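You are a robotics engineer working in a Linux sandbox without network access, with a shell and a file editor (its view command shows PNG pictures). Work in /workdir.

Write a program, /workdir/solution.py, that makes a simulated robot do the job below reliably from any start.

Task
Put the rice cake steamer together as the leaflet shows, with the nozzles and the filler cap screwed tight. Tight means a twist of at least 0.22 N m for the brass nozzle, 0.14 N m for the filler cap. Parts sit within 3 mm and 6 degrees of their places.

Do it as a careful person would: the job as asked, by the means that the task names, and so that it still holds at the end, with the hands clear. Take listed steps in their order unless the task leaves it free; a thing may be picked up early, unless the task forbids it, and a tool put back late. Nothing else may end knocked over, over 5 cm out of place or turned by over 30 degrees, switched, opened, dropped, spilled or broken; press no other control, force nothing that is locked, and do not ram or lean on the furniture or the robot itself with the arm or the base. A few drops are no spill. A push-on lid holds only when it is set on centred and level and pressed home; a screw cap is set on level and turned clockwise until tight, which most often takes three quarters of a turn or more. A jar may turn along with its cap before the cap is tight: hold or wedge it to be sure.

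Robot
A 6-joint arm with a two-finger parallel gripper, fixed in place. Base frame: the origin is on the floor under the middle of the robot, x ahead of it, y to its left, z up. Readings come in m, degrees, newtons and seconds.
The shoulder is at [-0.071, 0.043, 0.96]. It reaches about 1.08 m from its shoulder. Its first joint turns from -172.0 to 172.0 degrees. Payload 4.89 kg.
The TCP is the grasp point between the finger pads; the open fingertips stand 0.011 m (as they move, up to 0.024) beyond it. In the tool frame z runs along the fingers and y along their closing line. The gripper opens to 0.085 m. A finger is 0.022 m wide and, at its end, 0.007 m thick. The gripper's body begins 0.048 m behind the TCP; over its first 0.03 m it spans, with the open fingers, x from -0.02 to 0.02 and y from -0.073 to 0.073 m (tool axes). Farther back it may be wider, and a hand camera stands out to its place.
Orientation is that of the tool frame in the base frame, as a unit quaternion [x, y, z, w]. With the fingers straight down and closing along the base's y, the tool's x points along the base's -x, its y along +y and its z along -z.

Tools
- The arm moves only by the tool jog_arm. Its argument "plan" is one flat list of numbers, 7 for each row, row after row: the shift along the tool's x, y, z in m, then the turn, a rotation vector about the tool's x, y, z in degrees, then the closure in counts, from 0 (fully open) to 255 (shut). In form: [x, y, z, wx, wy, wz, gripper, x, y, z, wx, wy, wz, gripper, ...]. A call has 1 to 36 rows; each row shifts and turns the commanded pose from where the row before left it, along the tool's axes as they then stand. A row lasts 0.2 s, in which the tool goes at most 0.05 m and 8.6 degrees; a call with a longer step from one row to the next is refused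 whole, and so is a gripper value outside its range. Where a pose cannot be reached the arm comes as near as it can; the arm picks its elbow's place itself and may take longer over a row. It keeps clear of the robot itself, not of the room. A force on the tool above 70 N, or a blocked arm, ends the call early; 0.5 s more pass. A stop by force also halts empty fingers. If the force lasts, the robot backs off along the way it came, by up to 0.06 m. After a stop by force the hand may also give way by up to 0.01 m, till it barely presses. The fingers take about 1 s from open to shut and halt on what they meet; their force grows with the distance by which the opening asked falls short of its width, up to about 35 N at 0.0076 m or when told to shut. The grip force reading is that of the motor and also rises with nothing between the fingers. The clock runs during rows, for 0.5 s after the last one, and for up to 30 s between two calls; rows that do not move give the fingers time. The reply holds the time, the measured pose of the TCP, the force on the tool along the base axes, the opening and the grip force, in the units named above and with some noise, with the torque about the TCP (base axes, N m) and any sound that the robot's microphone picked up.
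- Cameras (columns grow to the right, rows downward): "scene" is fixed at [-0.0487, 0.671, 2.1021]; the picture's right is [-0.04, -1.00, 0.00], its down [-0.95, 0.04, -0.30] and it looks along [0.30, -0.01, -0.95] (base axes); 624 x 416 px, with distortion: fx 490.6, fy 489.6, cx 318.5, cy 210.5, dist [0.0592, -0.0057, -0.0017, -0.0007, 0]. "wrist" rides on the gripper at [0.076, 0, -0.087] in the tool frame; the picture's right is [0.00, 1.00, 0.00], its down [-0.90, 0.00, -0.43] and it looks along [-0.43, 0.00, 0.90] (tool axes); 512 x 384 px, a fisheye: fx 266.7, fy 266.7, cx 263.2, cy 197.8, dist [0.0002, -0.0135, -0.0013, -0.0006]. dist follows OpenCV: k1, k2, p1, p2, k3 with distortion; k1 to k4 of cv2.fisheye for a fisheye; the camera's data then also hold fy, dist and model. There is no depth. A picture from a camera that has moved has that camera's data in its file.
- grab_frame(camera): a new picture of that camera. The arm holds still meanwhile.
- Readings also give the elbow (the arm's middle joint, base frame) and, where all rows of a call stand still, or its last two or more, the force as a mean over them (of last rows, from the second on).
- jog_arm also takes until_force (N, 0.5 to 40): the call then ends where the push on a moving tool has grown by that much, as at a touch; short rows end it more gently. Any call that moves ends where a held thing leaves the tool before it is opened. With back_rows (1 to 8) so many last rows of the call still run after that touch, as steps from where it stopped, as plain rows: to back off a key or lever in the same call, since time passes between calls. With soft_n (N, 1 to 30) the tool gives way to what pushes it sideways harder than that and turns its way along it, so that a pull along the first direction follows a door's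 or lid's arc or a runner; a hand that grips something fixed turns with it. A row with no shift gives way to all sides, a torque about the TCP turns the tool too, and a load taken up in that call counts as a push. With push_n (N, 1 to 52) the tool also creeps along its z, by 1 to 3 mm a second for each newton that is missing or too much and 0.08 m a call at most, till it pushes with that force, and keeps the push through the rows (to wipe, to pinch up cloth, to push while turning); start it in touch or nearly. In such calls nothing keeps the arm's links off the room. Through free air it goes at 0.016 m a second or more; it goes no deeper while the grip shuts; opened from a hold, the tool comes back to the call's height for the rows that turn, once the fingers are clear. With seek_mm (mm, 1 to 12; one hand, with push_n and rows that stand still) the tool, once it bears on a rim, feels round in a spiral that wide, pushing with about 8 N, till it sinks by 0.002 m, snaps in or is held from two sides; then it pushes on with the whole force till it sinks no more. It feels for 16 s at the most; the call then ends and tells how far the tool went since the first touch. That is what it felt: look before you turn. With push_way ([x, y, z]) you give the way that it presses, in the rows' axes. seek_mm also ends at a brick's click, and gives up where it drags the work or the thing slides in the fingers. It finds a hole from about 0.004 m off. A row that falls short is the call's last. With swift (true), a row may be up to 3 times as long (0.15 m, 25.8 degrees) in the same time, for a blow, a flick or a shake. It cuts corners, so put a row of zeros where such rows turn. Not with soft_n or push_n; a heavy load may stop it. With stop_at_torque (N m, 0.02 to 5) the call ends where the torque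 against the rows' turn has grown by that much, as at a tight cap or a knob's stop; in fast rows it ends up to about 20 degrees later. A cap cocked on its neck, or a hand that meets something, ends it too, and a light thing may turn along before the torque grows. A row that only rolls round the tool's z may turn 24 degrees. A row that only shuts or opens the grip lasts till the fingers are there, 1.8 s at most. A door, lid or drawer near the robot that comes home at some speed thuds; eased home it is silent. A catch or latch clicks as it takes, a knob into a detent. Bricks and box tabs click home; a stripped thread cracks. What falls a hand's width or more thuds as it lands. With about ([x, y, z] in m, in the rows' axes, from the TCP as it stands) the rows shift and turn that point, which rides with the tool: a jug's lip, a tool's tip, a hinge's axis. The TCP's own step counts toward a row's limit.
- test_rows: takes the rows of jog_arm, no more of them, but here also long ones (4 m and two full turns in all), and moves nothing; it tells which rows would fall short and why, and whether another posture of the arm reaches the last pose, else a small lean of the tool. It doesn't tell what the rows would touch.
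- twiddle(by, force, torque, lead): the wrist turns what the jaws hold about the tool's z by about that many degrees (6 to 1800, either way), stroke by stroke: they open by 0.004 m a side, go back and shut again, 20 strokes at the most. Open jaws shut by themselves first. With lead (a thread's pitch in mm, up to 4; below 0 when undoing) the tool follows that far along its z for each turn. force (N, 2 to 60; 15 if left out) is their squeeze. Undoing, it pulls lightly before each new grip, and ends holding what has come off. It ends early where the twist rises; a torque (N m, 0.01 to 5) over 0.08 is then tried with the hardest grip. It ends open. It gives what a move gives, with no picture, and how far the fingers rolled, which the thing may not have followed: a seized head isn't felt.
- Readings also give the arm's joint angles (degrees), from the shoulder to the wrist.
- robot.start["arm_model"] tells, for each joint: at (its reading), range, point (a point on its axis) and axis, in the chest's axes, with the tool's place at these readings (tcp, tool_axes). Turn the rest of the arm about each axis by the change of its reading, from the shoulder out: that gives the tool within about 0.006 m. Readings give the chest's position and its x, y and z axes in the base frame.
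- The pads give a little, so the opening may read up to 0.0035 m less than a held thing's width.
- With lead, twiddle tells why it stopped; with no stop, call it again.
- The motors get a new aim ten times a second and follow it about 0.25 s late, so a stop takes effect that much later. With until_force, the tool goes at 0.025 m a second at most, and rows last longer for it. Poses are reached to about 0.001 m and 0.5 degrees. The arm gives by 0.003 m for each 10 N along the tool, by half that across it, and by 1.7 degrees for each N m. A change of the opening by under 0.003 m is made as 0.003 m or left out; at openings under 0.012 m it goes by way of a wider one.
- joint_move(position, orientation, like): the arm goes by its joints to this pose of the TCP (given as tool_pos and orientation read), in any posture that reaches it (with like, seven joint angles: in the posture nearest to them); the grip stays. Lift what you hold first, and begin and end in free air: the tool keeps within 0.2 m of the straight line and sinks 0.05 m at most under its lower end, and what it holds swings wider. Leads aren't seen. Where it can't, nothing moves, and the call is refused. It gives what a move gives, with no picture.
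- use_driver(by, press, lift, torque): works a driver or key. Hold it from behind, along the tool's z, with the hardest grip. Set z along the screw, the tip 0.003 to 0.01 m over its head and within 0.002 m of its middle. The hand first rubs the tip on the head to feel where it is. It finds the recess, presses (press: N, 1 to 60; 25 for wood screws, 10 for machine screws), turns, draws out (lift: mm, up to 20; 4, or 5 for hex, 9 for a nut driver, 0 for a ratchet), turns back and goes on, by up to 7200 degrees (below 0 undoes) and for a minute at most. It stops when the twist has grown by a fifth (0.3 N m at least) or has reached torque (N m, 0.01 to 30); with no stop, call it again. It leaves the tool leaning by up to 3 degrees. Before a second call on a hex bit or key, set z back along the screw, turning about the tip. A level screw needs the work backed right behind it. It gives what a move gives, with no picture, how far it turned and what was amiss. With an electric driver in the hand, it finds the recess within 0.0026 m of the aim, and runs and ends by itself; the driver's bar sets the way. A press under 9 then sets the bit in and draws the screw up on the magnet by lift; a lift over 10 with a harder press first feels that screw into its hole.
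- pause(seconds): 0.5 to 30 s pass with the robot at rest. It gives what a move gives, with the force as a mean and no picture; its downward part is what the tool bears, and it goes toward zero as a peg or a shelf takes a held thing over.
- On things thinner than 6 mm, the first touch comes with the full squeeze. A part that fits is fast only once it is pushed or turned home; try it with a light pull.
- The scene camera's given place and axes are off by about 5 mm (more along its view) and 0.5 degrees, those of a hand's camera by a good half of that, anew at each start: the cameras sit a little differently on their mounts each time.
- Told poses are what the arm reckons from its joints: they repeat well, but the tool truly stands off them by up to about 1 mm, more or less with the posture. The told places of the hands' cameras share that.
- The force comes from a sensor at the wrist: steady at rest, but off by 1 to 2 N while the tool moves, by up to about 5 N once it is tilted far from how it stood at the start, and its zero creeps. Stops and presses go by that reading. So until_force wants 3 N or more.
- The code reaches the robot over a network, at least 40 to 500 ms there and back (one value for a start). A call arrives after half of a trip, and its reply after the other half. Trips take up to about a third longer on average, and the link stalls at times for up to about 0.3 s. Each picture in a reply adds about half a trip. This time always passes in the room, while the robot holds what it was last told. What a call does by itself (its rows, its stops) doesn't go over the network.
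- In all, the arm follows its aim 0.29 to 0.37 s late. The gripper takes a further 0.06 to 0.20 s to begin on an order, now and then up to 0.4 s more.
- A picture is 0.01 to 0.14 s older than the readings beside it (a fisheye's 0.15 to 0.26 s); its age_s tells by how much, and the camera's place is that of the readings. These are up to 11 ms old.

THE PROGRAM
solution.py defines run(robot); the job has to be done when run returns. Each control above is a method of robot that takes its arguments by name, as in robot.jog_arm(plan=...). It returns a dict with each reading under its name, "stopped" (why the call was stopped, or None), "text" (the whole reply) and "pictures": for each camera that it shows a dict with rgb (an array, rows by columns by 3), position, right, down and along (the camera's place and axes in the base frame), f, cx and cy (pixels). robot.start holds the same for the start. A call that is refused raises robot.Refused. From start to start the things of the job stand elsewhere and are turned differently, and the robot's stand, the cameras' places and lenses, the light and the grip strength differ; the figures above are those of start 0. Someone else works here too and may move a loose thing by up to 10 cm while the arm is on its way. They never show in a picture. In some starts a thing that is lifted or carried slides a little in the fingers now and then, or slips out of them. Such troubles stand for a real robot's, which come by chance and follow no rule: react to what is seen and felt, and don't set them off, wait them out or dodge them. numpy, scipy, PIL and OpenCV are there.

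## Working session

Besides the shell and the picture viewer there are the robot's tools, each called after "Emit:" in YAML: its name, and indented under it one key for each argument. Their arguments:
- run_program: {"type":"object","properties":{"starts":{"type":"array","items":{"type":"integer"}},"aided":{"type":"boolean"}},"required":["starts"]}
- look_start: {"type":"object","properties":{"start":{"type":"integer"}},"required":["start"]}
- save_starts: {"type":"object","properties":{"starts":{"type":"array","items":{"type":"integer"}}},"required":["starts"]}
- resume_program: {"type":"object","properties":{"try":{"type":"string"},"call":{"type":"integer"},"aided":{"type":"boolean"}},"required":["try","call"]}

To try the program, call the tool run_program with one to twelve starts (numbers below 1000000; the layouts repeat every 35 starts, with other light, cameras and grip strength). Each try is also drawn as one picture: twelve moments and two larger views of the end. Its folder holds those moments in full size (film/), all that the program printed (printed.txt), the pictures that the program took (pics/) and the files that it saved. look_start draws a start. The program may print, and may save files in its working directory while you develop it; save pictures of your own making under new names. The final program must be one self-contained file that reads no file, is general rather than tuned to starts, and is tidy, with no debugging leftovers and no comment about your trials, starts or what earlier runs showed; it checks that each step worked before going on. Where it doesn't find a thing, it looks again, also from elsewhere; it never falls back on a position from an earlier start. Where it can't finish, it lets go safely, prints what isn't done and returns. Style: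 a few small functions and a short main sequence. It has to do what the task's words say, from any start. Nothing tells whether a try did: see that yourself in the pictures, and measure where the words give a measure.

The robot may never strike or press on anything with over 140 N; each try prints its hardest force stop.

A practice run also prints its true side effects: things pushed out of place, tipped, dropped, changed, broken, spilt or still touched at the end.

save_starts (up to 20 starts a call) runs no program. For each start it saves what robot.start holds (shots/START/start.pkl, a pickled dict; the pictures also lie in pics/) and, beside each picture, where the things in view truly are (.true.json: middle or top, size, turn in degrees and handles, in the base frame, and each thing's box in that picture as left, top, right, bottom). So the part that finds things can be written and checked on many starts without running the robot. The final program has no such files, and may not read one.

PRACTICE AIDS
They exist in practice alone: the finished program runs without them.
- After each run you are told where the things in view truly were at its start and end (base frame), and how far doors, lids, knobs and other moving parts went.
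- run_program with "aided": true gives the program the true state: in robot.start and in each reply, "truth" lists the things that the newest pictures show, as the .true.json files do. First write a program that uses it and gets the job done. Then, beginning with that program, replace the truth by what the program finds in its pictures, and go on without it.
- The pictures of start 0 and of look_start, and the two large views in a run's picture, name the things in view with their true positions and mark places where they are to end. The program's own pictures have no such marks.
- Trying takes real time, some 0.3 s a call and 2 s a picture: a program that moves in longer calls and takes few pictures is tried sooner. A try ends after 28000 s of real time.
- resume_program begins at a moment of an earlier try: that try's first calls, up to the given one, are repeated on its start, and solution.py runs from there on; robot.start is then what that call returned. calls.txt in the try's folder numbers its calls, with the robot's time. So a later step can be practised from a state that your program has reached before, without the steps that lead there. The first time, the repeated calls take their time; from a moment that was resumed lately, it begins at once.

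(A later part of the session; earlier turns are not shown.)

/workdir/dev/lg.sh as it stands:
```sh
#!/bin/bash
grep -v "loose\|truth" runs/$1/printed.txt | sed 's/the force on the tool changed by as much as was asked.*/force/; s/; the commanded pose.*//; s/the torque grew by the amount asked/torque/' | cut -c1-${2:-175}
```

```bash
cd /workdir && dev/lg.sh 018_start121 200 | sed -n 1,75p
```

```text
boiler [0.5695 0.7471 0.74  ] 0.9016762971878052
calibration [0.5674 0.7527 0.7391] 0.9577562212944031
   t=49.7 stopped in row 16: force
   felt 0.2 t=49.7 p=[569.4 705.1 841.5] F=[-0.2  0.6  1.1] T=[-0.04 -0.06  0.01] w=16.1 sq=0
calibration [0.5673 0.7527 0.7392] [ 2.6848  2.1059 -1.2567] 0.9584487676620483
== saved surveyed call 25 t=64 real=225 cpu=15
plan dish (348,926) cost 5.3 tilt 0 pick slack 34 roll -95 place slack 71 roll -139
    pick dish q 0.96 moved [-0.3  0.3  0.3] turn [0.  0.  0.2] lean 0.0 err [ 1.6  0.6 -0.5] tilt 0 [v4]
   shut t=82.7 p=[320.4 852.7 770.4] F=[0.3 0.  3.9] T=[-0.1   0.16  0.07] w=4.3 sq=39
   0.97/0.98/0.97/0.97/ held dish q 0.97 moved [ 0.5 -0.3 -1.5] turn [-0.8  0.4 -0.3] lean 0.8 err [ 0.9  0.6 -0.4] tilt 1 [v5]
    boiler boiler q 0.80 moved [0.2 0.1 0. ] turn [0.  0.  0.1] lean 0.0  [v6]
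   0.97/0.95/0.97/0.96/ held dish q 0.97 moved [0.2 0.  0.3] turn [ 0.1 -0.2 -0. ] lean 0.2 err [ 1.7  0.1 -0.3] tilt 1 [v7]
   off [-0.1  0.3 -0.2] [ 0.1 -0.2 -0.2]
   t=99.9 stopped in row 18: force
   down, short by 0.4 t=99.9 p=[571.4 674.1 844.7] F=[ 0.8  0.2 -1.7] T=[-0.16  0.13 -0.01] w=4.3 sq=39
    boiler boiler q 0.89 moved [0.  0.3 0. ] turn [0. 0. 0.] lean 0.0  [v8]
    check dish q 0.87 moved [-0.6  1.2 -1.3] turn [ 0.2 -0.2 -0. ] lean 0.3 err [-0.   1.2 -2. ] tilt 0 [v9]
== saved dish done call 44 t=103 real=374 cpu=22
plan nozzle (304,785) cost 8.1 tilt -20 pick slack 118 roll -93 place slack 36 roll -45
    pick nozzle q 0.95 moved [ 0.7 -0.1  0.1] turn [0. 0. 0.] lean 0.0 err [ 1.   0.3 -0.7] tilt 0 [v11]
   shut t=118.7 p=[310.7 781.6 783.6] F=[0.1 0.1 0.8] T=[ 0.    0.01 -0.01] w=21.1 sq=42
   0.95/0.96/0.97/0.96/ held nozzle q 0.95 moved [ 0.1 -0.2  0. ] turn [-0.3 -0.   0. ] lean 0.5 err [ 1.1 -0.3 -0.6] tilt 0 [v12]
    boiler boiler q 0.92 moved [-0.6 -0.4  0. ] turn [ 0.   0.  -0.1] lean 0.0  [v13]
   0.96/0.96/0.97/0.97/ held nozzle q 0.96 moved [ 0.1 -0.1 -0. ] turn [-0.1 -0.  -0. ] lean 0.3 err [ 0.8 -0.3 -0.7] tilt 0 [v14]
   off [0.4 0.3 0.2] [-0.1 -0.3  0.2]
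   t=131.4 stopped in row 8: force
   down, short by 5.3 t=131.4 p=[564.8 800.  870.9] F=[ 0.4  0.2 -1.9] T=[-0.05  0.05 -0.01] w=21.1 sq=42
   t=141.6 the tool went since the first touch: [-0.006, -0.0014, 0.0] | stopped in row 4: it sank and bears again, or is held from two sides
   down, short by -0.0 t=141.6 p=[558.7 798.4 865.6] F=[-1.4  4.3  0.5] T=[-0.05  0.06 -0.03] w=21.1 sq=42
   first turn t=143.8 p=[554.4 799.7 865.7] F=[-2.1  5.3 -0.4] T=[-0.15  0.09  0.09] w=21.1 sq=42
    boiler boiler q 0.95 moved [-3.5 -0.9  0. ] turn [0. 0. 2.] lean 0.0  [v15]
    check nozzle q 0.95 moved [-0.6 -0.5  0.1] turn [-0.   0.3  0. ] lean 0.3 err [ 0.4 -1.  -0.4] tilt 0 [v16]
   stroke 128 tilt 28.0
   shut t=156.2 p=[562.9 797.8 866.6] F=[-1.9 -1.6  0.4] T=[-0.11  0.09  0.01] w=22.1 sq=42
   stroke 128 turned 168 t=160.6 p=[550.4 806.9 865.9] F=[ 1.  -0.6 -0.5] T=[-0.19  0.04 -0.03] w=22.1 sq=42
   stroke 128 turned 296 t=171.6 p=[550.4 806.9 865. ] F=[ 0.5  0.7 -1.3] T=[-0.17 -0.07  0.02] w=22.1 sq=42
   stroke 128 turned 424 t=182.8 p=[550.5 807.  864.3] F=[ 1.8  1.4 -1. ] T=[-0.26  0.05  0.03] w=22.1 sq=42
   stroke 128 turned 552 t=197.7 p=[550.8 807.2 863.5] F=[ 1.2  1.2 -0.8] T=[-0.16  0.15  0.01] w=21.6 sq=42
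   stroke 128 turned 680 t=209.2 p=[550.7 807.1 862.7] F=[ 1.   1.9 -1.3] T=[-0.18  0.06  0.02] w=22.1 sq=42
   stroke 128 turned 808 t=220.9 p=[550.5 807.4 862.3] F=[-0.1  0.9 -0.7] T=[-0.14  0.   -0.06] w=22.1 sq=42
   stroke 128 turned 936 t=233.6 p=[549.9 806.4 861.3] F=[-0.6  3.6 -1.4] T=[-0.25  0.04  0.02] w=21.6 sq=42
   stroke 128 turned 1064 t=246.0 p=[550.5 806.1 860.7] F=[-0.1  3.6 -1. ] T=[-0.21  0.04  0.02] w=21.6 sq=42
   t=256.1 stopped in row 8: torque
   stroke 34 turned 1098 t=256.1 p=[558.4 796.5 860.6] F=[ 3.  -0.1  0.1] T=[-0.15  0.18 -0.31] w=21.6 sq=41
   wrench 40 tilt 15.999999999999972
   shut t=266.2 p=[561.4 796.7 848.4] F=[-0.1  0.6  0.5] T=[ 0.01 -0.06 -0.11] w=35.5 sq=41
 0.53   idle 0.02 t=267.4 p=[561.3 796.6 848.4] F=[0.4 0.7 0.8] T=[ 0.01 -0.15  0.54] w=35.5 sq=42
   twist 0.551
== saved nozzle done call 106 t=271 real=1046 cpu=27
plan nozzle (206,885) cost 9.3 tilt -12 pick slack 36 roll -91 place slack 53 roll 10
    pick nozzle q 0.94 moved [ 0.6 -0.4  0.1] turn [0. 0. 0.] lean 0.0 err [ 1.2  0.2 -0.7] tilt 0 [v18]
   shut t=284.9 p=[210.1 882.7 783.1] F=[ 0.3 -0.3  0. ] T=[ 0.04  0.07 -0.01] w=22.1 sq=41
   0.96/0.98/0.98/0.98/ held nozzle q 0.96 moved [0.4 0.3 0.4] turn [ 0.1 -0.1  0. ] lean 0.3 err [ 0.7 -0.1  0. ] tilt 0 [v19]
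    boiler boiler q 0.92 moved [-0.2  0.4  0. ] turn [ 0.   0.  -0.5] lean 0.0  [v20]
   0.97/0.97/0.97/0.97/ held nozzle q 0.97 moved [-0.1 -0.1 -0.2] turn [ 0. -0. -0.] lean 0.3 err [ 0.5 -0.8 -0.5] tilt 0 [v21]
   off [ 0.   0.5 -0.5] [ 0.3 -0.1 -0.1]
   t=300.4 stopped in row 7: force
   down, short by 5.7 t=300.4 p=[608.2 726.4 870.7] F=[ 0.3 -0.2 -2.1] T=[-0.13  0.07  0.  ] w=22.1 sq=42
   t=306.5 the tool went since the first touch: [-0.001, -0.0038, -0.0001] | stopped in row 4: it sank and bears again, or is held from two sides
   down, short by 0.3 t=306.5 p=[607.2 722.4 865.3] F=[ 0.9 -0.3  0.6] T=[-0.11  0.04 -0.03] w=22.1 sq=41
   first turn t=308.6 p=[606.6 725.6 865.2] F=[-2.7 -4.8  1. ] T=[-0.13 -0.03  0.01] w=22.1 sq=42
    boiler boiler q 0.93 moved [ 0.  -2.1  0. ] turn [ 0.   0.  -1.4] lean 0.0  [v22]
    check nozzle q 0.97 moved [-0.5 -0.2  0.3] turn [-0.   0.1  0. ] lean 0.1 err [ 0.2  0.4 -0.3] tilt 0 [v23]
   stroke 136 tilt 8.0
   shut t=321.2 p=[612.2 723.  864.6] F=[-2.5 -1.7  0.1] T=[-0.09  0.11  0.03] w=22.1 sq=42
   stroke 136 turned 176 t=325.6 p=[609.5 725.6 863.9] F=[-2.2  0.7 -0.5] T=[-0.17  0.23  0.04] w=22.1 sq=42
   stroke 136 turned 312 t=339.4 p=[609.3 725.7 863.8] F=[ 1.7 -1.7 -0.7] T=[-0.29 -0.09  0.04] w=21.6 sq=42
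   stroke 136 turned 448 t=350.5 p=[609.9 725.7 864.1] F=[ 0.  -2.6 -0.3] T=[-0.09  0.03  0.04] w=22.1 sq=42
   stroke 136 turned 584 t=363.6 p=[609.4 725.9 862.3] F=[-0.4  0.2 -2.5] T=[-0.08  0.05  0.03] w=21.6 sq=42
   stroke 136 turned 720 t=376.0 p=[609.7 725.7 862.2] F=[ 0.2 -3.1 -0.3] T=[-0.02  0.07  0.04] w=22.1 sq=42
   stroke 136 turned 856 t=388.3 p=[609.9 725.9 861.7] F=[ 0.1 -2.2 -0.4] T=[-0.03  0.13  0.03] w=21.6 sq=42
   stroke 136 turned 992 t=402.9 p=[610.2 725.8 861.6] F=[ 1.4 -1.3 -0.7] T=[-0.21  0.18  0.02] w=22.1 sq=41
   t=415.8 stopped in row 14: torque
   stroke 101 turned 1093 t=415.8 p=[610.2 724.8 860.3] F=[ 1.1  0.1 -0.6] T=[-0.05 -0.03 -0.38] w=21.6 sq=41
   wrench 28 tilt 20.0
```

```bash
cd /workdir && dev/lg.sh 018_start124 200 | grep -n -B14 -A12 "short by 7.8"; dev/lg.sh 018_start123 200 | tail -22 | cut -c1-200
```

```text
85-   stroke 62 turned 1086 t=417.8 p=[470.  603.7 859.7] F=[ 0.6 -0.3 -0.4] T=[ 0.04 -0.03 -0.12] w=22.0 sq=36
86-   wrench 52 tilt 0.0
87-   shut t=433.9 p=[468.3 607.1 846.7] F=[0.2 0.3 0.4] T=[-0.11  0.22  0.07] w=35.6 sq=36
88- 0.41   idle -0.01 t=435.5 p=[468.4 607.2 846.7] F=[-0.1 -0.3  0.4] T=[ 0.01 -0.11  0.4 ] w=35.6 sq=36
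89-   twist 0.440
90-== saved nozzle done call 176 t=440 real=1535 cpu=29
91-plan cap (679,497) cost 3.3 tilt 0 pick slack 132 roll 129 place slack 143 roll 93
92-    pick cap q 1.00 moved [-0.1  0.5 -0. ] turn [0. 0. 0.] lean 0.0 err [-0.1 -0.6 -0.2] tilt 0 [v32]
93-   shut t=456.3 p=[678.7 497.  774.2] F=[ 0.1 -0.2  0.6] T=[0.02 0.01 0.  ] w=31.6 sq=36
94-   0.86/0.86/0.89/0.95/ held cap q 0.95 moved [-2.   1.   1.2] turn [ 6.   6.6 -0. ] lean 9.1 err [-0.3 -0.7  0.7] tilt 0 [v33]
95-    boiler boiler q 0.95 moved [-0.2 -0.2  0. ] turn [ 0.   0.  -0.3] lean 0.0  [v34]
96-   0.90/0.90/0.92/0.88/ held cap q 0.90 moved [ 0.  -0.   0.1] turn [0. 0. 0.] lean 0.1 err [-1.1 -0.2  1.4] tilt 9 [v35]
97-   off [-0.1  0.  -0.6] [ 0.1 -0.   0.2]
98-   t=471.1 stopped in row 6: force
99:   down, short by 7.8 t=471.1 p=[463.4 660.1 864.8] F=[-0.4  0.  -0.7] T=[0.03 0.03 0.01] w=31.6 sq=36
100-   t=489.6 the tool went since the first touch: [-0.0011, -0.0017, -0.0011]
101-   down, short by 0.8 t=489.6 p=[462.4 658.3 857.8] F=[-1.1 -1.1  4.3] T=[-0.07  0.04 -0.02] w=31.6 sq=35
102-   first turn t=491.9 p=[463.8 658.8 857.6] F=[-0.7 -1.9  5.2] T=[-0.15 -0.05  0.04] w=31.6 sq=36
103-    boiler boiler q 0.92 moved [-1.6 -0.9  0. ] turn [ 0.   0.  -0.1] lean 0.0  [v36]
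104-    check cap q 0.97 moved [ 0.  -0.  -0.3] turn [ 0.2 -0.1 -0. ] lean 0.2 err [-0.4 -0.5 -0.5] tilt 0 [v37]
105-   stroke 328 tilt 0.0
106-   shut t=513.5 p=[463.8 656.5 858.3] F=[ 1.2 -2.3  0.7] T=[-0.04 -0.04 -0.01] w=31.6 sq=36
107-   stroke 328 turned 368 t=517.4 p=[463.8 656.3 856.5] F=[ 2.7 -0.9  0. ] T=[-0.02  0.    0.02] w=31.6 sq=36
108-   stroke 328 turned 696 t=529.2 p=[463.8 656.3 855.1] F=[ 2.7 -1.2  0.3] T=[ 0.   -0.03  0.03] w=31.6 sq=36
109-   stroke 328 turned 1024 t=540.9 p=[463.6 655.8 853.6] F=[ 1.7 -3.9  0. ] T=[-0.19  0.08  0.04] w=31.6 sq=36
110-   t=552.0 stopped in row 8: torque
111-   stroke 40 turned 1064 t=552.0 p=[463.5 656.6 852.9] F=[ 0.   0.5 -0.1] T=[-0.09  0.03 -0.17] w=32.0 sq=36
   0.94/0.94/0.95/0.92/ held sleeve q 0.94 moved [-0.2  0.2 -0.2] turn [-0. -0.  0.] lean 0.3 err [-0.1 -1.   0.4] tilt 1 [v77]
   off [ 0.5 -0.4 -0.6] [-0.2 -0.1 -0.1]
   t=723.4 stopped in row 30: force
   down, short by 0.0 t=723.4 p=[435.  534.9 912.4] F=[-1.5 -1.2  1.6] T=[ 0.22 -0.22  0.01] w=43.6 sq=34
    boiler boiler q 0.82 moved [-0.5  0.3  0. ] turn [0.  0.  0.2] lean 0.0  [v78]
    check sleeve q 0.86 moved [ 0.4 -0.7 -0.3] turn [0.3 0.2 0. ] lean 0.3 err [-0.3 -1.1 -0. ] tilt 0 [v79]
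== saved sleeve done call 339 t=727 real=2735 cpu=66
plan stick (775,391) cost 0.2 tilt 0 pick slack 96 roll -101 place slack 232 roll -106
    pick stick q 0.89 moved [ 0.2 -0.9 -0.1] turn [0. 0. 0.] lean 0.0 err [-0.1 -1.2  0.2] tilt 0 [v81]
   shut t=742.3 p=[775.3 390.3 874.1] F=[-0.3  0.4  0.9] T=[-0.04 -0.05  0.02] w=14.0 sq=36
   0.83/0.90/0.90/0.90/ held stick q 0.83 moved [-1.2  0.5  0.1] turn [0.2 0.5 0. ] lean 0.7 err [ 1.1 -0.8  0.2] tilt 0 [v82]
    boiler boiler q 0.79 moved [0.4 0.1 0. ] turn [ 0.   0.  -0.4] lean 0.0  [v83]
   0.70/0.79/0.76/0.87/ held stick q 0.87 moved [-4.8  0.4 -3.9] turn [-0.5 -0.2  0. ] lean 0.3 err [-4.   0.7 -3.7] tilt 0 [v84]
   off [-0.4  0.1  0.7] [0.1 0.2 0.2]
   t=764.1 stopped in row 28: force
   down, short by -3.6 t=764.1 p=[357.6 606.2 888.3] F=[-1.6 -0.6  1.7] T=[ 0.04 -0.18  0.01] w=14.0 sq=37
    boiler boiler q 0.74 moved [ 0.1 -0.1  0. ] turn [0. 0. 0.] lean 0.0  [v85]
    check stick q 0.78 moved [-0.1  0.4  0. ] turn [ 0. -0.  0.] lean 0.1 err [ 1.3 -1.   0.3] tilt 0 [v86]
== saved stick done call 358 t=767 real=2896 cpu=71
                                                                                                                                                                                                        
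twists 0.33 0.43 0.41 0.24 left 0 real 2905
```

Emit:
run_program:
  starts: [140,141,142,146,147,148,150,152,155,156,157,159]
  aided: true

```text
start 140: the program ran to its end; ended at 837 s after 377 calls; force stops 0; side effects: none; picture: runs/019_start140/film.png
truly, at the start (base frame, m): steamer boiler middle [0.463, 0.773, 0.788], turned -26.0 degrees; drip dish middle [0.248, 0.969, 0.752], turned -16.0 degrees; bamboo tube middle [0.575, 0.575, 0.799], turned -47.0 degrees; rattan sleeve middle [0.511, 0.515, 0.764], turned -47.0 degrees; bamboo tube middle [0.624, 0.522, 0.799], turned -7.0 degrees; rattan sleeve middle [0.56, 0.463, 0.764], turned -47.0 degrees; bamboo tube middle [0.673, 0.469, 0.799], turned 33.0 degrees; rattan sleeve middle [0.602, 0.415, 0.764], turned 51.0 degrees; push stick middle [0.72, 0.543, 0.813], turned -47.0 degrees; brass nozzle middle [0.11, 0.917, 0.76], turned -41.0 degrees; brass nozzle middle [0.163, 0.871, 0.76], turned -41.0 degrees; brass nozzle middle [0.215, 0.825, 0.76], turned -41.0 degrees; filler cap middle [0.652, 0.617, 0.755], turned -47.0 degrees
truly, at the end (base frame, m): steamer boiler middle [0.462, 0.773, 0.788], turned -26.0 degrees; drip dish middle [0.461, 0.771, 0.826], turned -26.0 degrees; bamboo tube middle [0.408, 0.767, 0.888], turned -33.0 degrees; rattan sleeve middle [0.407, 0.767, 0.893], turned -24.0 degrees; bamboo tube middle [0.486, 0.819, 0.888], turned -33.0 degrees; rattan sleeve middle [0.486, 0.82, 0.893], turned -93.0 degrees; bamboo tube middle [0.491, 0.726, 0.888], turned 57.0 degrees; rattan sleeve middle [0.492, 0.726, 0.893], turned 74.0 degrees; push stick middle [0.436, 0.87, 0.827], turned -143.0 degrees; brass nozzle middle [0.485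, 0.819, 0.837], turned -103.0 degrees; brass nozzle middle [0.491, 0.726, 0.837], turned -73.0 degrees; brass nozzle middle [0.407, 0.768, 0.837], turned -13.0 degrees; filler cap middle [0.461, 0.771, 0.833], turned -23.0 degrees; leaflet middle [0.597, 1.004, 0.873], turned -44.0 degrees; drip dish tray middle [0.222, 0.939, 0.747], turned -41.0 degrees
e tool got
   down, short by 1.4 t=828.1 p=[433.8 868.9 890.2] F=[0.5 0.5 1.5] T=[-0.07  0.1   0.  ] w=13.6 sq=22
    boiler boiler q 0.81 moved [-0.1  0.1  0. ] turn [0. 0. 0.] lean 0.0  [v85]
    check stick q 0.98 moved [ 0.3  1.1 -0.5] turn [0.1 0.  0. ] lean 0.1 err [ 1.3  1.6 -1.2] tilt 0 [v86]
== saved stick done call 375 t=831 real=2586 cpu=82
                                                                                                                                                                                                                                                                                                                                                                                                                                                                                                                                                                                                                                                                                                                                                                                                                                                                                                                                                                                                                                                                                                                                                                                                                                                                                                                                                                                                                                                                                                                                                                                                                                                                                                                                                       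                                                                                                                                                                                                                                                                                                                                                                                                                             
twists 0.42 0.35 0.37 0.22 left 0 real 2594

start 141: the program ran to its end; ended at 996 s after 396 calls; force stops 0; side effects: none; picture: runs/019_start141/film.png
truly, at the start (base frame, m): steamer boiler middle [0.462, 0.797, 0.788], turned 42.0 degrees; drip dish middle [0.278, 0.977, 0.752], turned -22.0 degrees; bamboo tube middle [0.592, 0.601, 0.799], turned -48.0 degrees; rattan sleeve middle [0.527, 0.544, 0.764], turned -48.0 degrees; bamboo tube middle [0.639, 0.547, 0.799], turned -8.0 degrees; rattan sleeve middle [0.574, 0.49, 0.764], turned -48.0 degrees; bamboo tube middle [0.687, 0.493, 0.799], turned 32.0 degrees; rattan sleeve middle [0.622, 0.436, 0.764], turned -48.0 degrees; push stick middle [0.736, 0.566, 0.813], turned -48.0 degrees; brass nozzle middle [0.135, 0.94, 0.76], turned -47.0 degrees; brass nozzle middle [0.183, 0.889, 0.76], turned -47.0 degrees; brass nozzle middle [0.23, 0.837, 0.76], turned -47.0 degrees; filler cap middle [0.67, 0.641, 0.755], turned -48.0 degrees
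truly, at the end (base frame, m): steamer boiler middle [0.461, 0.795, 0.788], turned 42.0 degrees; drip dish middle [0.462, 0.794, 0.826], turned -79.0 degrees; bamboo tube middle [0.427, 0.835, 0.888], turned -86.0 degrees; rattan sleeve middle [0.426, 0.835, 0.893], turned -77.0 degrees; bamboo tube middle [0.515, 0.804, 0.888], turned -47.0 degrees; rattan sleeve middle [0.516, 0.804, 0.893], turned -96.0 degrees; bamboo tube middle [0.446, 0.742, 0.888], turned 53.0 degrees; rattan sleeve middle [0.446, 0.742, 0.893], turned -15.0 degrees; push stick middle [0.362, 0.809, 0.827], turned -17.0 degrees; brass nozzle middle [0.516, 0.804, 0.837], turned -91.0 degrees; brass nozzle middle [0.446, 0.742, 0.837], turned -110.0 degrees; brass nozzle middle [0.427, 0.834, 0.837], turned 69.0 degrees; filler cap middle [0.463, 0.793, 0.833], turned -18.0 degrees; drip dish tray middle [0.249, 0.95, 0.747], turned -47.0 degrees; leaflet middle [0.608, 1.07, 0.873], turned -41.0 degrees
ol got
   down, short by -0.5 t=986.1 p=[361.6 809.9 889. ] F=[-0.3 -0.4  0.6] T=[ 0.05 -0.08  0.01] w=14.1 sq=20
    boiler boiler q 0.75 moved [ 0.1 -0.1  0. ] turn [0. 0. 0.] lean 0.0  [v85]
    check stick q 0.98 moved [-0.1  0.2 -0.7] turn [-0.  0.  0.] lean 0.0 err [-0.3 -0.6 -0.7] tilt 0 [v86]
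== saved stick done call 394 t=990 real=3161 cpu=72
                                                                                                                                                                                                                                                                                                                                                                                                                                                                                                                                                                                                                                                                                                                                                                                                                                                                                                                                                                                                                                                                                                                                                                                                                                                                                                                                                                                                                                                                                                                                                                                                                                                                                                                                                                                                                                                                                                                                                                                                                                                                                                                                                                                    
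twists 0.34 0.37 0.33 0.25 left 0 real 3169

start 142: the program ran to its end; ended at 510 s after 226 calls; force stops 0; side effects: none; picture: runs/019_start142/film.png
truly, at the start (base frame, m): steamer boiler middle [0.564, 0.578, 0.788], turned 36.0 degrees; drip dish middle [0.343, 0.806, 0.752], turned -6.0 degrees; bamboo tube middle [0.695, 0.409, 0.799], turned -48.0 degrees; rattan sleeve middle [0.631, 0.35, 0.764], turned -48.0 degrees; bamboo tube middle [0.743, 0.356, 0.799], turned -8.0 degrees; rattan sleeve middle [0.659, 0.279, 0.764], turned 172.0 degrees; bamboo tube middle [0.805, 0.311, 0.799], turned -88.0 degrees; rattan sleeve middle [0.728, 0.244, 0.764], turned -48.0 degrees; push stick middle [0.84, 0.376, 0.813], turned -48.0 degrees; brass nozzle middle [0.217, 0.73, 0.76], turned -31.0 degrees; brass nozzle middle [0.258, 0.676, 0.76], turned 71.0 degrees; brass nozzle middle [0.337, 0.658, 0.76], turned -31.0 degrees; filler cap middle [0.772, 0.45, 0.755], turned -48.0 degrees; bamboo tube tray middle [0.74, 0.352, 0.752], turned -48.0 degrees
truly, at the end (base frame, m): steamer boiler middle [0.564, 0.579, 0.788], turned 36.0 degrees; drip dish middle [0.566, 0.578, 0.826], turned -84.0 degrees; bamboo tube middle [0.695, 0.409, 0.799], turned -48.0 degrees; rattan sleeve middle [0.631, 0.35, 0.764], turned -48.0 degrees; bamboo tube middle [0.743, 0.356, 0.799], turned -8.0 degrees; bamboo tube middle [0.805, 0.311, 0.799], turned -88.0 degrees; rattan sleeve middle [0.728, 0.244, 0.764], turned -48.0 degrees; push stick middle [0.84, 0.376, 0.813], turned -48.0 degrees; brass nozzle middle [0.619, 0.583, 0.837], turned -173.0 degrees; brass nozzle middle [0.544, 0.527, 0.837], turned -8.0 degrees; brass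 nozzle middle [0.534, 0.62, 0.837], turned -51.0 degrees; filler cap middle [0.772, 0.45, 0.755], turned -48.0 degrees; bamboo tube tray middle [0.74, 0.352, 0.752], turned -48.0 degrees; leaflet middle [0.823, 0.763, 0.873], turned -44.0 degrees; drip dish tray middle [0.323, 0.771, 0.747], turned -31.0 degrees
.837], 0), ('filler cap', [0.772, 0.45, 0.755], 0)]
Not done: nozzle, cap, tube, sleeve, stick
                                                                                                                                                                                                                                                                                                                                                                                                                                                                                                                                                                                                                                                                                                                                                                                                                                                                                                                                                                                                                                                                                                                                                                                                                                                                                                                                                                                                                                                                                                                                                                                                                                                                                                                                                                                                                                                                                                                                                                                                                                                                      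                                                                                                              
twists 0.41 0.46 left 9 real 1522
t=365 something is in the way of the fingers
t=394 something is in the way of the fingers
t=424 something is in the way of the fingers
t=453 something is in the way of the fingers
t=481 something is in the way of the fingers
t=506 something is in the way of the fingers

start 146: the program ran to its end; ended at 871 s after 368 calls; force stops 0; side effects: none; picture: runs/019_start146/film.png
truly, at the start (base frame, m): steamer boiler middle [0.508, 0.68, 0.788], turned 75.0 degrees; drip dish middle [0.324, 0.911, 0.752], turned -16.0 degrees; bamboo tube middle [0.638, 0.494, 0.799], turned -51.0 degrees; rattan sleeve middle [0.571, 0.439, 0.764], turned -51.0 degrees; bamboo tube middle [0.684, 0.438, 0.799], turned -11.0 degrees; rattan sleeve middle [0.616, 0.383, 0.764], turned -51.0 degrees; bamboo tube middle [0.739, 0.395, 0.799], turned -74.0 degrees; rattan sleeve middle [0.662, 0.327, 0.764], turned -51.0 degrees; push stick middle [0.781, 0.453, 0.813], turned -51.0 degrees; brass nozzle middle [0.186, 0.86, 0.76], turned -41.0 degrees; brass nozzle middle [0.238, 0.814, 0.76], turned -41.0 degrees; brass nozzle middle [0.291, 0.767, 0.76], turned -41.0 degrees; filler cap middle [0.718, 0.53, 0.755], turned -51.0 degrees
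truly, at the end (base frame, m): steamer boiler middle [0.507, 0.68, 0.788], turned 76.0 degrees; drip dish middle [0.51, 0.68, 0.826], turned -44.0 degrees; bamboo tube middle [0.525, 0.627, 0.888], turned -35.0 degrees; rattan sleeve middle [0.549, 0.719, 0.893], turned -104.0 degrees; bamboo tube middle [0.457, 0.693, 0.888], turned 15.0 degrees; rattan sleeve middle [0.458, 0.692, 0.893], turned -25.0 degrees; bamboo tube middle [0.548, 0.718, 0.888], turned -74.0 degrees; rattan sleeve middle [0.525, 0.628, 0.893], turned -26.0 degrees; push stick middle [0.418, 0.635, 0.827], turned 25.0 degrees; brass nozzle middle [0.457, 0.693, 0.837], turned -32.0 degrees; brass nozzle middle [0.547, 0.718, 0.837], turned -141.0 degrees; brass nozzle middle [0.524, 0.628, 0.837], turned -82.0 degrees; filler cap middle [0.51, 0.679, 0.833], turned 4.0 degrees; drip dish tray middle [0.298, 0.881, 0.747], turned -41.0 degrees; bamboo tube tray middle [0.68, 0.435, 0.752], turned -51.0 degrees; leaflet middle [0.74, 0.908, 0.873], turned -45.0 degrees
 down, short by -0.8 t=861.2 p=[418.7 635.2 888.3] F=[-0.1 -0.6  1.1] T=[ 0.07 -0.04 -0.02] w=13.4 sq=21
    boiler boiler q 0.79 moved [ 0.2 -0.3 -0. ] turn [ 0.   0.  -0.1] lean 0.0  [v86]
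    check stick q 0.91 moved [ 0.  -0.1 -1.2] turn [-0.   0.1 -0. ] lean 0.1 err [ 0.3  0.2 -1.5] tilt 0 [v87]
== saved stick done call 366 t=865 real=2732 cpu=72
                                                                                                                                                                                                                                                                                                                                                                                                                                                                                                                                                                                                                                                                                                                                                                                                                                                                                                                                                                                                                                                                                                                                                                                                                                                                                                                                                                                                                                                                                                                                                                                                                                                                                                                                                                                                                                                                                                                                                                                                                                                                                                                                                                                    
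twists 0.50 0.36 0.31 0.22 left 0 real 2743

start 147: the program ran to its end; ended at 830 s after 398 calls; force stops 0; side effects: none; picture: runs/019_start147/film.png
truly, at the start (base frame, m): steamer boiler middle [0.648, 0.637, 0.788], turned -151.0 degrees; drip dish middle [0.423, 0.841, 0.752], turned -22.0 degrees; bamboo tube middle [0.752, 0.472, 0.799], turned -45.0 degrees; rattan sleeve middle [0.69, 0.41, 0.764], turned -45.0 degrees; bamboo tube middle [0.787, 0.414, 0.799], turned -124.0 degrees; rattan sleeve middle [0.741, 0.359, 0.764], turned -45.0 degrees; bamboo tube middle [0.817, 0.334, 0.799], turned -150.0 degrees; rattan sleeve middle [0.765, 0.291, 0.764], turned -162.0 degrees; push stick middle [0.898, 0.445, 0.813], turned -45.0 degrees; brass nozzle middle [0.28, 0.802, 0.76], turned -47.0 degrees; brass nozzle middle [0.328, 0.751, 0.76], turned -47.0 degrees; brass nozzle middle [0.376, 0.7, 0.76], turned -47.0 degrees; filler cap middle [0.827, 0.516, 0.755], turned -45.0 degrees; bamboo tube tray middle [0.799, 0.417, 0.752], turned -45.0 degrees
truly, at the end (base frame, m): steamer boiler middle [0.647, 0.635, 0.788], turned -152.0 degrees; drip dish middle [0.646, 0.637, 0.826], turned -32.0 degrees; bamboo tube middle [0.671, 0.59, 0.888], turned -38.0 degrees; rattan sleeve middle [0.675, 0.684, 0.893], turned -88.0 degrees; bamboo tube middle [0.675, 0.683, 0.888], turned -151.0 degrees; rattan sleeve middle [0.672, 0.59, 0.893], turned -32.0 degrees; bamboo tube middle [0.592, 0.639, 0.888], turned -122.0 degrees; rattan sleeve middle [0.592, 0.639, 0.893], turned -134.0 degrees; push stick middle [0.74, 0.599, 0.827], turned -7.0 degrees; brass nozzle middle [0.672, 0.59, 0.837], turned -74.0 degrees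; brass nozzle middle [0.675, 0.683, 0.837], turned 2.0 degrees; brass nozzle middle [0.592, 0.639, 0.837], turned -17.0 degrees; filler cap middle [0.646, 0.637, 0.833], turned -17.0 degrees; leaflet middle [0.862, 0.794, 0.873], turned -44.0 degrees; bamboo tube tray middle [0.799, 0.417, 0.752], turned -45.0 degrees
.04 -0.18 -0.06] w=14.0 sq=45
    boiler boiler q 0.88 moved [ 0.6 -0.1 -0. ] turn [ 0.   0.  -0.1] lean 0.0  [v89]
    check stick q 0.98 moved [-0.8  1.6 -0.2] turn [-0.1 -0.2  0. ] lean 0.2 err [ 1.2  0.5 -0.5] tilt 0 [v90]
== saved stick done call 396 t=825 real=2610 cpu=80
                                                                                                                                                                                                                                                                                                                                                                                                                                                                                                                                                                                                                                                                                                                                                                                                                                                                                                                                                                                                                                                                                                                                                                                                                                                                                                                                                                                                                                                                                                                                                                                                                                                                                                                                                                                                                                                                        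                                                                                                                                                                                                                                                                                                            
twists 0.40 0.48 0.37 0.22 left 0 real 2618
t=72 the arm was stopped (stopped in row 5: the held thing left the tool; t

start 148: the program ran to its end; ended at 719 s after 354 calls; force stops 0; side effects: none; picture: runs/019_start148/film.png
truly, at the start (base frame, m): steamer boiler middle [0.448, 0.614, 0.788], turned -37.0 degrees; drip dish middle [0.24, 0.82, 0.752], turned -20.0 degrees; bamboo tube middle [0.575, 0.436, 0.799], turned -45.0 degrees; rattan sleeve middle [0.513, 0.375, 0.764], turned -45.0 degrees; bamboo tube middle [0.641, 0.402, 0.799], turned -113.0 degrees; rattan sleeve middle [0.564, 0.324, 0.764], turned -45.0 degrees; bamboo tube middle [0.677, 0.334, 0.799], turned 35.0 degrees; rattan sleeve middle [0.615, 0.273, 0.764], turned -45.0 degrees; push stick middle [0.721, 0.41, 0.813], turned -45.0 degrees; brass nozzle middle [0.099, 0.778, 0.76], turned -45.0 degrees; brass nozzle middle [0.115, 0.721, 0.76], turned 35.0 degrees; brass nozzle middle [0.198, 0.679, 0.76], turned -45.0 degrees; filler cap middle [0.651, 0.481, 0.755], turned -45.0 degrees; drip dish tray middle [0.212, 0.792, 0.747], turned -45.0 degrees
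truly, at the end (base frame, m): steamer boiler middle [0.447, 0.615, 0.788], turned -37.0 degrees; drip dish middle [0.447, 0.613, 0.826], turned -38.0 degrees; bamboo tube middle [0.392, 0.619, 0.888], turned -22.0 degrees; rattan sleeve middle [0.467, 0.563, 0.893], turned -32.0 degrees; bamboo tube middle [0.479, 0.656, 0.888], turned -90.0 degrees; rattan sleeve middle [0.393, 0.62, 0.893], turned -12.0 degrees; bamboo tube middle [0.467, 0.563, 0.888], turned 58.0 degrees; rattan sleeve middle [0.478, 0.657, 0.893], turned -13.0 degrees; push stick middle [0.441, 0.715, 0.827], turned -12.0 degrees; brass nozzle middle [0.467, 0.563, 0.837], turned -90.0 degrees; brass nozzle middle [0.392, 0.62, 0.837], turned 53.0 degrees; brass nozzle middle [0.479, 0.656, 0.837], turned -137.0 degrees; filler cap middle [0.446, 0.613, 0.833], turned 15.0 degrees; leaflet middle [0.722, 0.736, 0.873], turned -34.0 degrees; drip dish tray middle [0.212, 0.792, 0.747], turned -45.0 degrees
ool got
   down, short by 1.8 t=710.6 p=[441.1 715.4 887.5] F=[ 1.2 -0.1  1.8] T=[0.05 0.14 0.03] w=14.0 sq=29
    boiler boiler q 0.77 moved [0.1 0.1 0. ] turn [ 0.  0. -0.] lean 0.0  [v86]
    check stick q 0.92 moved [ 0.1  0.3 -0.6] turn [-0.1  0.1  0. ] lean 0.2 err [ 0.   0.8 -0.7] tilt 0 [v87]
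== saved stick done call 352 t=714 real=2270 cpu=74
                                                                                                                                                                                                                                                                                                                                                                                                                                                                                                                                                                                                                                                                                                                                                                                                                                                                                                                                                                                                                                                                                                                                                                                                                                                                                                                                                                                                                                                                                                                                                                                                                                                                                                                                                                                                                                                                                                                                                                                                                                                                                                                                                                                    
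twists 0.34 0.40 0.41 0.25 left 0 real 2279

start 150: the program ran to its end; ended at 787 s after 370 calls; force stops 0; side effects: none; picture: runs/019_start150/film.png
truly, at the start (base frame, m): steamer boiler middle [0.533, 0.689, 0.788], turned -39.0 degrees; drip dish middle [0.36, 0.955, 0.752], turned -13.0 degrees; bamboo tube middle [0.688, 0.555, 0.799], turned -46.0 degrees; rattan sleeve middle [0.626, 0.494, 0.764], turned -46.0 degrees; bamboo tube middle [0.738, 0.504, 0.799], turned -6.0 degrees; rattan sleeve middle [0.676, 0.443, 0.764], turned -46.0 degrees; bamboo tube middle [0.789, 0.452, 0.799], turned 34.0 degrees; rattan sleeve middle [0.726, 0.391, 0.764], turned -46.0 degrees; push stick middle [0.834, 0.528, 0.813], turned -46.0 degrees; brass nozzle middle [0.224, 0.896, 0.76], turned -38.0 degrees; brass nozzle middle [0.28, 0.853, 0.76], turned -38.0 degrees; brass nozzle middle [0.335, 0.809, 0.76], turned -38.0 degrees; filler cap middle [0.764, 0.599, 0.755], turned -46.0 degrees
truly, at the end (base frame, m): steamer boiler middle [0.528, 0.689, 0.788], turned -39.0 degrees; drip dish middle [0.526, 0.689, 0.826], turned -39.0 degrees; bamboo tube middle [0.474, 0.696, 0.888], turned -25.0 degrees; rattan sleeve middle [0.56, 0.729, 0.893], turned -95.0 degrees; bamboo tube middle [0.561, 0.729, 0.888], turned -35.0 degrees; rattan sleeve middle [0.547, 0.637, 0.893], turned -25.0 degrees; bamboo tube middle [0.546, 0.637, 0.888], turned 56.0 degrees; rattan sleeve middle [0.473, 0.696, 0.893], turned -14.0 degrees; push stick middle [0.524, 0.79, 0.827], turned -105.0 degrees; brass nozzle middle [0.546, 0.637, 0.837], turned -44.0 degrees; brass nozzle middle [0.56, 0.729, 0.837], turned -132.0 degrees;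 brass nozzle middle [0.473, 0.696, 0.837], turned -12.0 degrees; filler cap middle [0.526, 0.687, 0.833], turned 0.0 degrees; leaflet middle [0.805, 0.855, 0.873], turned -34.0 degrees; drip dish tray middle [0.335, 0.924, 0.747], turned -38.0 degrees; bamboo tube tray middle [0.735, 0.5, 0.752], turned -46.0 degrees
 got
   down, short by 1.1 t=779.0 p=[520.1 789.3 890.6] F=[-0.4 -0.6  0.2] T=[ 0.04 -0.06 -0.01] w=14.0 sq=39
    boiler boiler q 0.81 moved [-0.3 -0.1 -0. ] turn [ 0.  0. -0.] lean 0.0  [v85]
    check stick q 0.94 moved [ 1.   1.3 -1.3] turn [ 0. -0.  0.] lean 0.0 err [ 1.3  1.2 -1.5] tilt 0 [v86]
== saved stick done call 368 t=782 real=2494 cpu=70
                                                                                                                                                                                                                                                                                                                                                                                                                                                                                                                                                                                                                                                                                                                                                                                                                                                                                                                                                                                                                                                                                                                                                                                                                                                                                                                                                                                                                                                                                                                                                                                                                                                                                                                                                                                              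                                                                                                                                                                                                                                                                                                                                                                                      
twists 0.36 0.45 0.53 0.26 left 0 real 2501

start 152: the program ran to its end; ended at 823 s after 379 calls; force stops 0; side effects: none; picture: runs/019_start152/film.png
truly, at the start (base frame, m): steamer boiler middle [0.551, 0.674, 0.788], turned 27.0 degrees; drip dish middle [0.394, 0.902, 0.752], turned -20.0 degrees; bamboo tube middle [0.716, 0.507, 0.799], turned -45.0 degrees; rattan sleeve middle [0.655, 0.445, 0.764], turned -45.0 degrees; bamboo tube middle [0.776, 0.483, 0.799], turned 113.0 degrees; rattan sleeve middle [0.706, 0.395, 0.764], turned -45.0 degrees; bamboo tube middle [0.818, 0.405, 0.799], turned 35.0 degrees; rattan sleeve middle [0.757, 0.344, 0.764], turned -45.0 degrees; push stick middle [0.863, 0.481, 0.813], turned -45.0 degrees; brass nozzle middle [0.253, 0.86, 0.76], turned -45.0 degrees; brass nozzle middle [0.297, 0.791, 0.76], turned 142.0 degrees; brass nozzle middle [0.351, 0.761, 0.76], turned -45.0 degrees; filler cap middle [0.792, 0.552, 0.755], turned -45.0 degrees
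truly, at the end (base frame, m): steamer boiler middle [0.551, 0.674, 0.788], turned 27.0 degrees; drip dish middle [0.552, 0.672, 0.826], turned -93.0 degrees; bamboo tube middle [0.523, 0.627, 0.888], turned -29.0 degrees; rattan sleeve middle [0.528, 0.72, 0.893], turned -5.0 degrees; bamboo tube middle [0.528, 0.72, 0.888], turned 139.0 degrees; rattan sleeve middle [0.605, 0.669, 0.893], turned 11.0 degrees; bamboo tube middle [0.605, 0.668, 0.888], turned 41.0 degrees; rattan sleeve middle [0.523, 0.627, 0.893], turned -19.0 degrees; push stick middle [0.458, 0.712, 0.827], turned -20.0 degrees; brass nozzle middle [0.606, 0.669, 0.837], turned 165.0 degrees; brass nozzle middle [0.522, 0.627, 0.837], turned 53.0 degrees; brass nozzle middle [0.527, 0.72, 0.837], turned -75.0 degrees; filler cap middle [0.552, 0.672, 0.833], turned 20.0 degrees; drip dish tray middle [0.366, 0.874, 0.747], turned -45.0 degrees; leaflet middle [0.792, 0.903, 0.873], turned -40.0 degrees
 901.8] F=[-0.6  0.5 -0.3] T=[ 0.01 -0.22  0.02] w=13.9 sq=39
    boiler boiler q 0.82 moved [ 0.3 -0.1 -0. ] turn [ 0.   0.  -0.4] lean 0.0  [v91]
    check stick q 0.91 moved [ 0.2  0.9 -1.3] turn [ 0.3  0.1 -0. ] lean 0.3 err [ 1.4  0.7 -1.6] tilt 0 [v92]
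== saved stick done call 377 t=818 real=2487 cpu=127
                                                                                                                                                                                                                                                                                                                                                                                                                                                                                                                                                                                                                                                                                                                                                                                                                                                                                                                                                                                                                                                                                                                                                                                                                                                                                                                                                                                                                                                                                                                                                                                                                                                                                                                                                                                                                                                                                                                                                                                                                                                                                                                                                                                    
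twists 0.41 0.40 0.37 0.24 left 0 real 2494
t=601 the sleeve is no longer where it was

start 155: the program ran to its end; ended at 757 s after 364 calls; force stops 0; side effects: none; picture: runs/019_start155/film.png
truly, at the start (base frame, m): steamer boiler middle [0.426, 0.686, 0.788], turned -163.0 degrees; drip dish middle [0.243, 0.904, 0.752], turned -18.0 degrees; bamboo tube middle [0.55, 0.495, 0.799], turned -43.0 degrees; rattan sleeve middle [0.491, 0.431, 0.764], turned -43.0 degrees; bamboo tube middle [0.603, 0.445, 0.799], turned -3.0 degrees; rattan sleeve middle [0.548, 0.396, 0.764], turned 66.0 degrees; bamboo tube middle [0.655, 0.396, 0.799], turned 37.0 degrees; rattan sleeve middle [0.595, 0.333, 0.764], turned -43.0 degrees; push stick middle [0.697, 0.473, 0.813], turned -43.0 degrees; brass nozzle middle [0.103, 0.856, 0.76], turned -43.0 degrees; brass nozzle middle [0.155, 0.809, 0.76], turned -43.0 degrees; brass nozzle middle [0.206, 0.761, 0.76], turned -43.0 degrees; filler cap middle [0.624, 0.541, 0.755], turned -43.0 degrees
truly, at the end (base frame, m): steamer boiler middle [0.426, 0.687, 0.788], turned -163.0 degrees; drip dish middle [0.425, 0.69, 0.826], turned -43.0 degrees; bamboo tube middle [0.462, 0.73, 0.888], turned -26.0 degrees; rattan sleeve middle [0.463, 0.73, 0.893], turned -22.0 degrees; bamboo tube middle [0.373, 0.703, 0.888], turned 23.0 degrees; rattan sleeve middle [0.441, 0.64, 0.893], turned 93.0 degrees; bamboo tube middle [0.441, 0.639, 0.888], turned 64.0 degrees; rattan sleeve middle [0.373, 0.703, 0.893], turned -9.0 degrees; push stick middle [0.51, 0.634, 0.827], turned -27.0 degrees; brass nozzle middle [0.441, 0.638, 0.837], turned -93.0 degrees; brass nozzle middle [0.373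, 0.702, 0.837], turned -33.0 degrees; brass nozzle middle [0.462, 0.729, 0.837], turned -141.0 degrees; filler cap middle [0.425, 0.69, 0.833], turned 14.0 degrees; bamboo tube tray middle [0.599, 0.442, 0.752], turned -43.0 degrees; leaflet middle [0.568, 0.958, 0.873], turned -51.0 degrees

   down, short by -0.4 t=748.3 p=[510.8 635.1 888.4] F=[-0.4  0.2  0. ] T=[-0.04 -0.05  0.01] w=14.1 sq=22
    boiler boiler q 0.75 moved [ 0.1 -0.5 -0. ] turn [0.  0.  0.8] lean 0.0  [v85]
    check stick q 0.86 moved [-0.6 -1.3 -1.3] turn [ 0.1  0.  -0. ] lean 0.1 err [ 1.1  0.9 -1. ] tilt 0 [v86]
== saved stick done call 362 t=752 real=2270 cpu=71
                                                                                                                                                                                                                                                                                                                                                                                                                                                                                                                                                                                                                                                                                                                                                                                                                                                                                                                                                                                                                                                                                                                                                                                                                                                                                                                                                                                                                                                                                                                                                                                                                                                                                                                                                                                                                        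                                                                                                                                                                                                                                                                                                                                                            
twists 0.35 0.31 0.33 0.21 left 0 real 2279

start 156: the program ran to its end; ended at 912 s after 409 calls; force stops 0; side effects: none; picture: runs/019_start156/film.png
truly, at the start (base frame, m): steamer boiler middle [0.565, 0.752, 0.788], turned 123.0 degrees; drip dish middle [0.346, 0.926, 0.752], turned -20.0 degrees; bamboo tube middle [0.678, 0.551, 0.799], turned -40.0 degrees; rattan sleeve middle [0.623, 0.485, 0.764], turned -40.0 degrees; bamboo tube middle [0.734, 0.505, 0.799], turned 0.0 degrees; rattan sleeve middle [0.678, 0.438, 0.764], turned -40.0 degrees; bamboo tube middle [0.789, 0.459, 0.799], turned 40.0 degrees; rattan sleeve middle [0.733, 0.392, 0.764], turned -40.0 degrees; push stick middle [0.827, 0.538, 0.813], turned -40.0 degrees; brass nozzle middle [0.205, 0.884, 0.76], turned -45.0 degrees; brass nozzle middle [0.255, 0.834, 0.76], turned -45.0 degrees; brass nozzle middle [0.304, 0.785, 0.76], turned -45.0 degrees; filler cap middle [0.75, 0.602, 0.755], turned -40.0 degrees
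truly, at the end (base frame, m): steamer boiler middle [0.564, 0.752, 0.788], turned 122.0 degrees; drip dish middle [0.566, 0.754, 0.826], turned 2.0 degrees; bamboo tube middle [0.614, 0.727, 0.888], turned -98.0 degrees; rattan sleeve middle [0.52, 0.726, 0.893], turned -54.0 degrees; bamboo tube middle [0.52, 0.725, 0.888], turned 21.0 degrees; rattan sleeve middle [0.565, 0.807, 0.893], turned -58.0 degrees; bamboo tube middle [0.564, 0.808, 0.888], turned -8.0 degrees; rattan sleeve middle [0.614, 0.728, 0.893], turned -88.0 degrees; push stick middle [0.534, 0.657, 0.827], turned -18.0 degrees; brass nozzle middle [0.613, 0.728, 0.837], turned -178.0 degrees; brass nozzle middle [0.52, 0.725, 0.837], turned 4.0 degrees; brass nozzle middle [0.564, 0.807, 0.837], turned -110.0 degrees; filler cap middle [0.566, 0.753, 0.833], turned 33.0 degrees; bamboo tube tray middle [0.73, 0.501, 0.752], turned -40.0 degrees; leaflet middle [0.752, 0.931, 0.873], turned -44.0 degrees; drip dish tray middle [0.318, 0.898, 0.747], turned -45.0 degrees
  down, short by 1.6 t=903.6 p=[533.7 651.9 890.8] F=[ 0.1 -0.8  0.2] T=[ 0.14  0.03 -0.01] w=13.6 sq=40
    boiler boiler q 0.83 moved [ 0.2 -0.  -0. ] turn [ 0.   0.  -0.6] lean 0.0  [v85]
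    check stick q 0.85 moved [ 1.5  1.  -0.5] turn [-0.1 -0.4 -0. ] lean 0.4 err [ 0.   0.9 -0.5] tilt 0 [v86]
== saved stick done call 407 t=907 real=2858 cpu=74
                                                                                                                                                                                                                                                                                                                                                                                                                                                                                                                                                                                                                                                                                                                                                                                                                                                                                                                                                                                                                                                                                                                                                                                                                                                                                                                                                                                                                                                                                                                                                                                                                                                                                                                                                                                                                                                                                                                                                                                                                                                                                                                                                                                    
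twists 0.45 0.49 0.49 0.20 left 0 real 2868

start 157: the program ran to its end; ended at 796 s after 390 calls; force stops 0; side effects: none; picture: runs/019_start157/film.png
truly, at the start (base frame, m): steamer boiler middle [0.494, 0.769, 0.788], turned -39.0 degrees; drip dish middle [0.267, 0.939, 0.752], turned -16.0 degrees; bamboo tube middle [0.609, 0.549, 0.799], turned -45.0 degrees; rattan sleeve middle [0.548, 0.488, 0.764], turned -45.0 degrees; bamboo tube middle [0.66, 0.498, 0.799], turned -5.0 degrees; rattan sleeve middle [0.599, 0.437, 0.764], turned -45.0 degrees; bamboo tube middle [0.686, 0.423, 0.799], turned -16.0 degrees; rattan sleeve middle [0.628, 0.363, 0.764], turned -98.0 degrees; push stick middle [0.756, 0.523, 0.813], turned -45.0 degrees; brass nozzle middle [0.13, 0.886, 0.76], turned -41.0 degrees; brass nozzle middle [0.159, 0.824, 0.76], turned 14.0 degrees; brass nozzle middle [0.236, 0.795, 0.76], turned -41.0 degrees; filler cap middle [0.685, 0.594, 0.755], turned -45.0 degrees; bamboo tube tray middle [0.657, 0.495, 0.752], turned -45.0 degrees
truly, at the end (base frame, m): steamer boiler middle [0.494, 0.769, 0.788], turned -39.0 degrees; drip dish middle [0.493, 0.767, 0.826], turned -39.0 degrees; bamboo tube middle [0.513, 0.717, 0.888], turned -33.0 degrees; rattan sleeve middle [0.527, 0.809, 0.893], turned -104.0 degrees; bamboo tube middle [0.439, 0.775, 0.888], turned 1.0 degrees; rattan sleeve middle [0.439, 0.775, 0.893], turned -64.0 degrees; bamboo tube middle [0.527, 0.809, 0.888], turned -65.0 degrees; rattan sleeve middle [0.514, 0.716, 0.893], turned -71.0 degrees; push stick middle [0.49, 0.869, 0.827], turned -134.0 degrees; brass nozzle middle [0.44, 0.775, 0.837], turned 29.0 degrees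; brass nozzle middle [0.527, 0.809, 0.837], turned -125.0 degrees; filler cap middle [0.493, 0.767, 0.833], turned 15.0 degrees; leaflet middle [0.773, 0.847, 0.873], turned -47.0 degrees; drip dish tray middle [0.241, 0.909, 0.747], turned -41.0 degrees
t
   down, short by 0.2 t=787.7 p=[485.3 866.5 890.8] F=[ 1.6 -0.2  1.3] T=[0.03 0.21 0.09] w=14.1 sq=45
    boiler boiler q 0.83 moved [-0.4  0.5  0. ] turn [ 0.   0.  -0.1] lean 0.0  [v86]
    check stick q 0.89 moved [ 1.7  0.2 -0.7] turn [-0.1  0.   0. ] lean 0.1 err [ 2.1  0.9 -0.9] tilt 0 [v87]
== saved stick done call 388 t=791 real=2422 cpu=75
                                                                                                                                                                                                                                                                                                                                                                                                                                                                                                                                                                                                                                                                                                                                                                                                                                                                                                                                                                                                                                                                                                                                                                                                                                                                                                                                                                                                                                                                                                                                                                                                                                                                                                                                                                                                                                                              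                                                                                                                                                                                                                                                                                                                      
twists 0.46 0.42 0.36 0.21 left 0 real 2430

start 159: the program ran to its end; ended at 948 s after 369 calls; force stops 0; side effects: none; picture: runs/019_start159/film.png
truly, at the start (base frame, m): steamer boiler middle [0.463, 0.659, 0.788], turned 65.0 degrees; drip dish middle [0.228, 0.901, 0.752], turned 7.0 degrees; bamboo tube middle [0.6, 0.46, 0.799], turned -50.0 degrees; rattan sleeve middle [0.534, 0.403, 0.764], turned -50.0 degrees; bamboo tube middle [0.647, 0.405, 0.799], turned -10.0 degrees; rattan sleeve middle [0.581, 0.348, 0.764], turned -50.0 degrees; bamboo tube middle [0.693, 0.35, 0.799], turned 30.0 degrees; rattan sleeve middle [0.627, 0.294, 0.764], turned -50.0 degrees; push stick middle [0.744, 0.422, 0.813], turned -50.0 degrees; brass nozzle middle [0.121, 0.799, 0.76], turned -18.0 degrees; brass nozzle middle [0.188, 0.777, 0.76], turned -18.0 degrees; brass nozzle middle [0.254, 0.755, 0.76], turned -18.0 degrees; filler cap middle [0.679, 0.498, 0.755], turned -50.0 degrees; bamboo tube tray middle [0.643, 0.402, 0.752], turned -50.0 degrees
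truly, at the end (base frame, m): steamer boiler middle [0.463, 0.659, 0.788], turned 65.0 degrees; drip dish middle [0.466, 0.658, 0.826], turned -55.0 degrees; bamboo tube middle [0.471, 0.604, 0.888], turned -34.0 degrees; rattan sleeve middle [0.472, 0.604, 0.893], turned -33.0 degrees; bamboo tube middle [0.51, 0.689, 0.888], turned 14.0 degrees; rattan sleeve middle [0.51, 0.689, 0.893], turned -24.0 degrees; bamboo tube middle [0.417, 0.681, 0.888], turned 65.0 degrees; rattan sleeve middle [0.417, 0.681, 0.893], turned -14.0 degrees; push stick middle [0.366, 0.631, 0.827], turned 16.0 degrees; brass nozzle middle [0.51, 0.689, 0.837], turned -141.0 degrees; brass nozzle middle [0.416, 0.681, 0.837], turned -19.0 degrees; brass nozzle middle [0.47, 0.604, 0.837], turned -70.0 degrees; filler cap middle [0.465, 0.658, 0.833], turned 15.0 degrees; drip dish tray middle [0.215, 0.863, 0.747], turned -18.0 degrees; bamboo tube tray middle [0.643, 0.402, 0.752], turned -50.0 degrees
 888.2] F=[-0.7 -0.6  1.7] T=[ 0.13 -0.08  0.03] w=13.7 sq=34
    boiler boiler q 0.80 moved [ 0.4 -0.3 -0. ] turn [ 0.   0.  -0.8] lean 0.0  [v90]
    check stick q 0.95 moved [-0.5 -0.6 -1.7] turn [ 0.3 -0.2  0. ] lean 0.3 err [ 1.   0.7 -1.6] tilt 0 [v91]
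== saved stick done call 367 t=942 real=2680 cpu=127
                                                                                                                                                                                                                                                                                                                                                                                                                                                                                                                                                                                                                                                                                                                                                                                                                                                                                                                                                                                                                                                                                                                                                                                                                                                                                                                                                                                                                                                                                                                                                                                                                                                                                                                                                                                                                                                                                                                                                                                                                                                                                                                                                                                    
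twists 0.40 0.34 0.42 0.24 left 0 real 2689
t=741 the sleeve is no longer where it was
```

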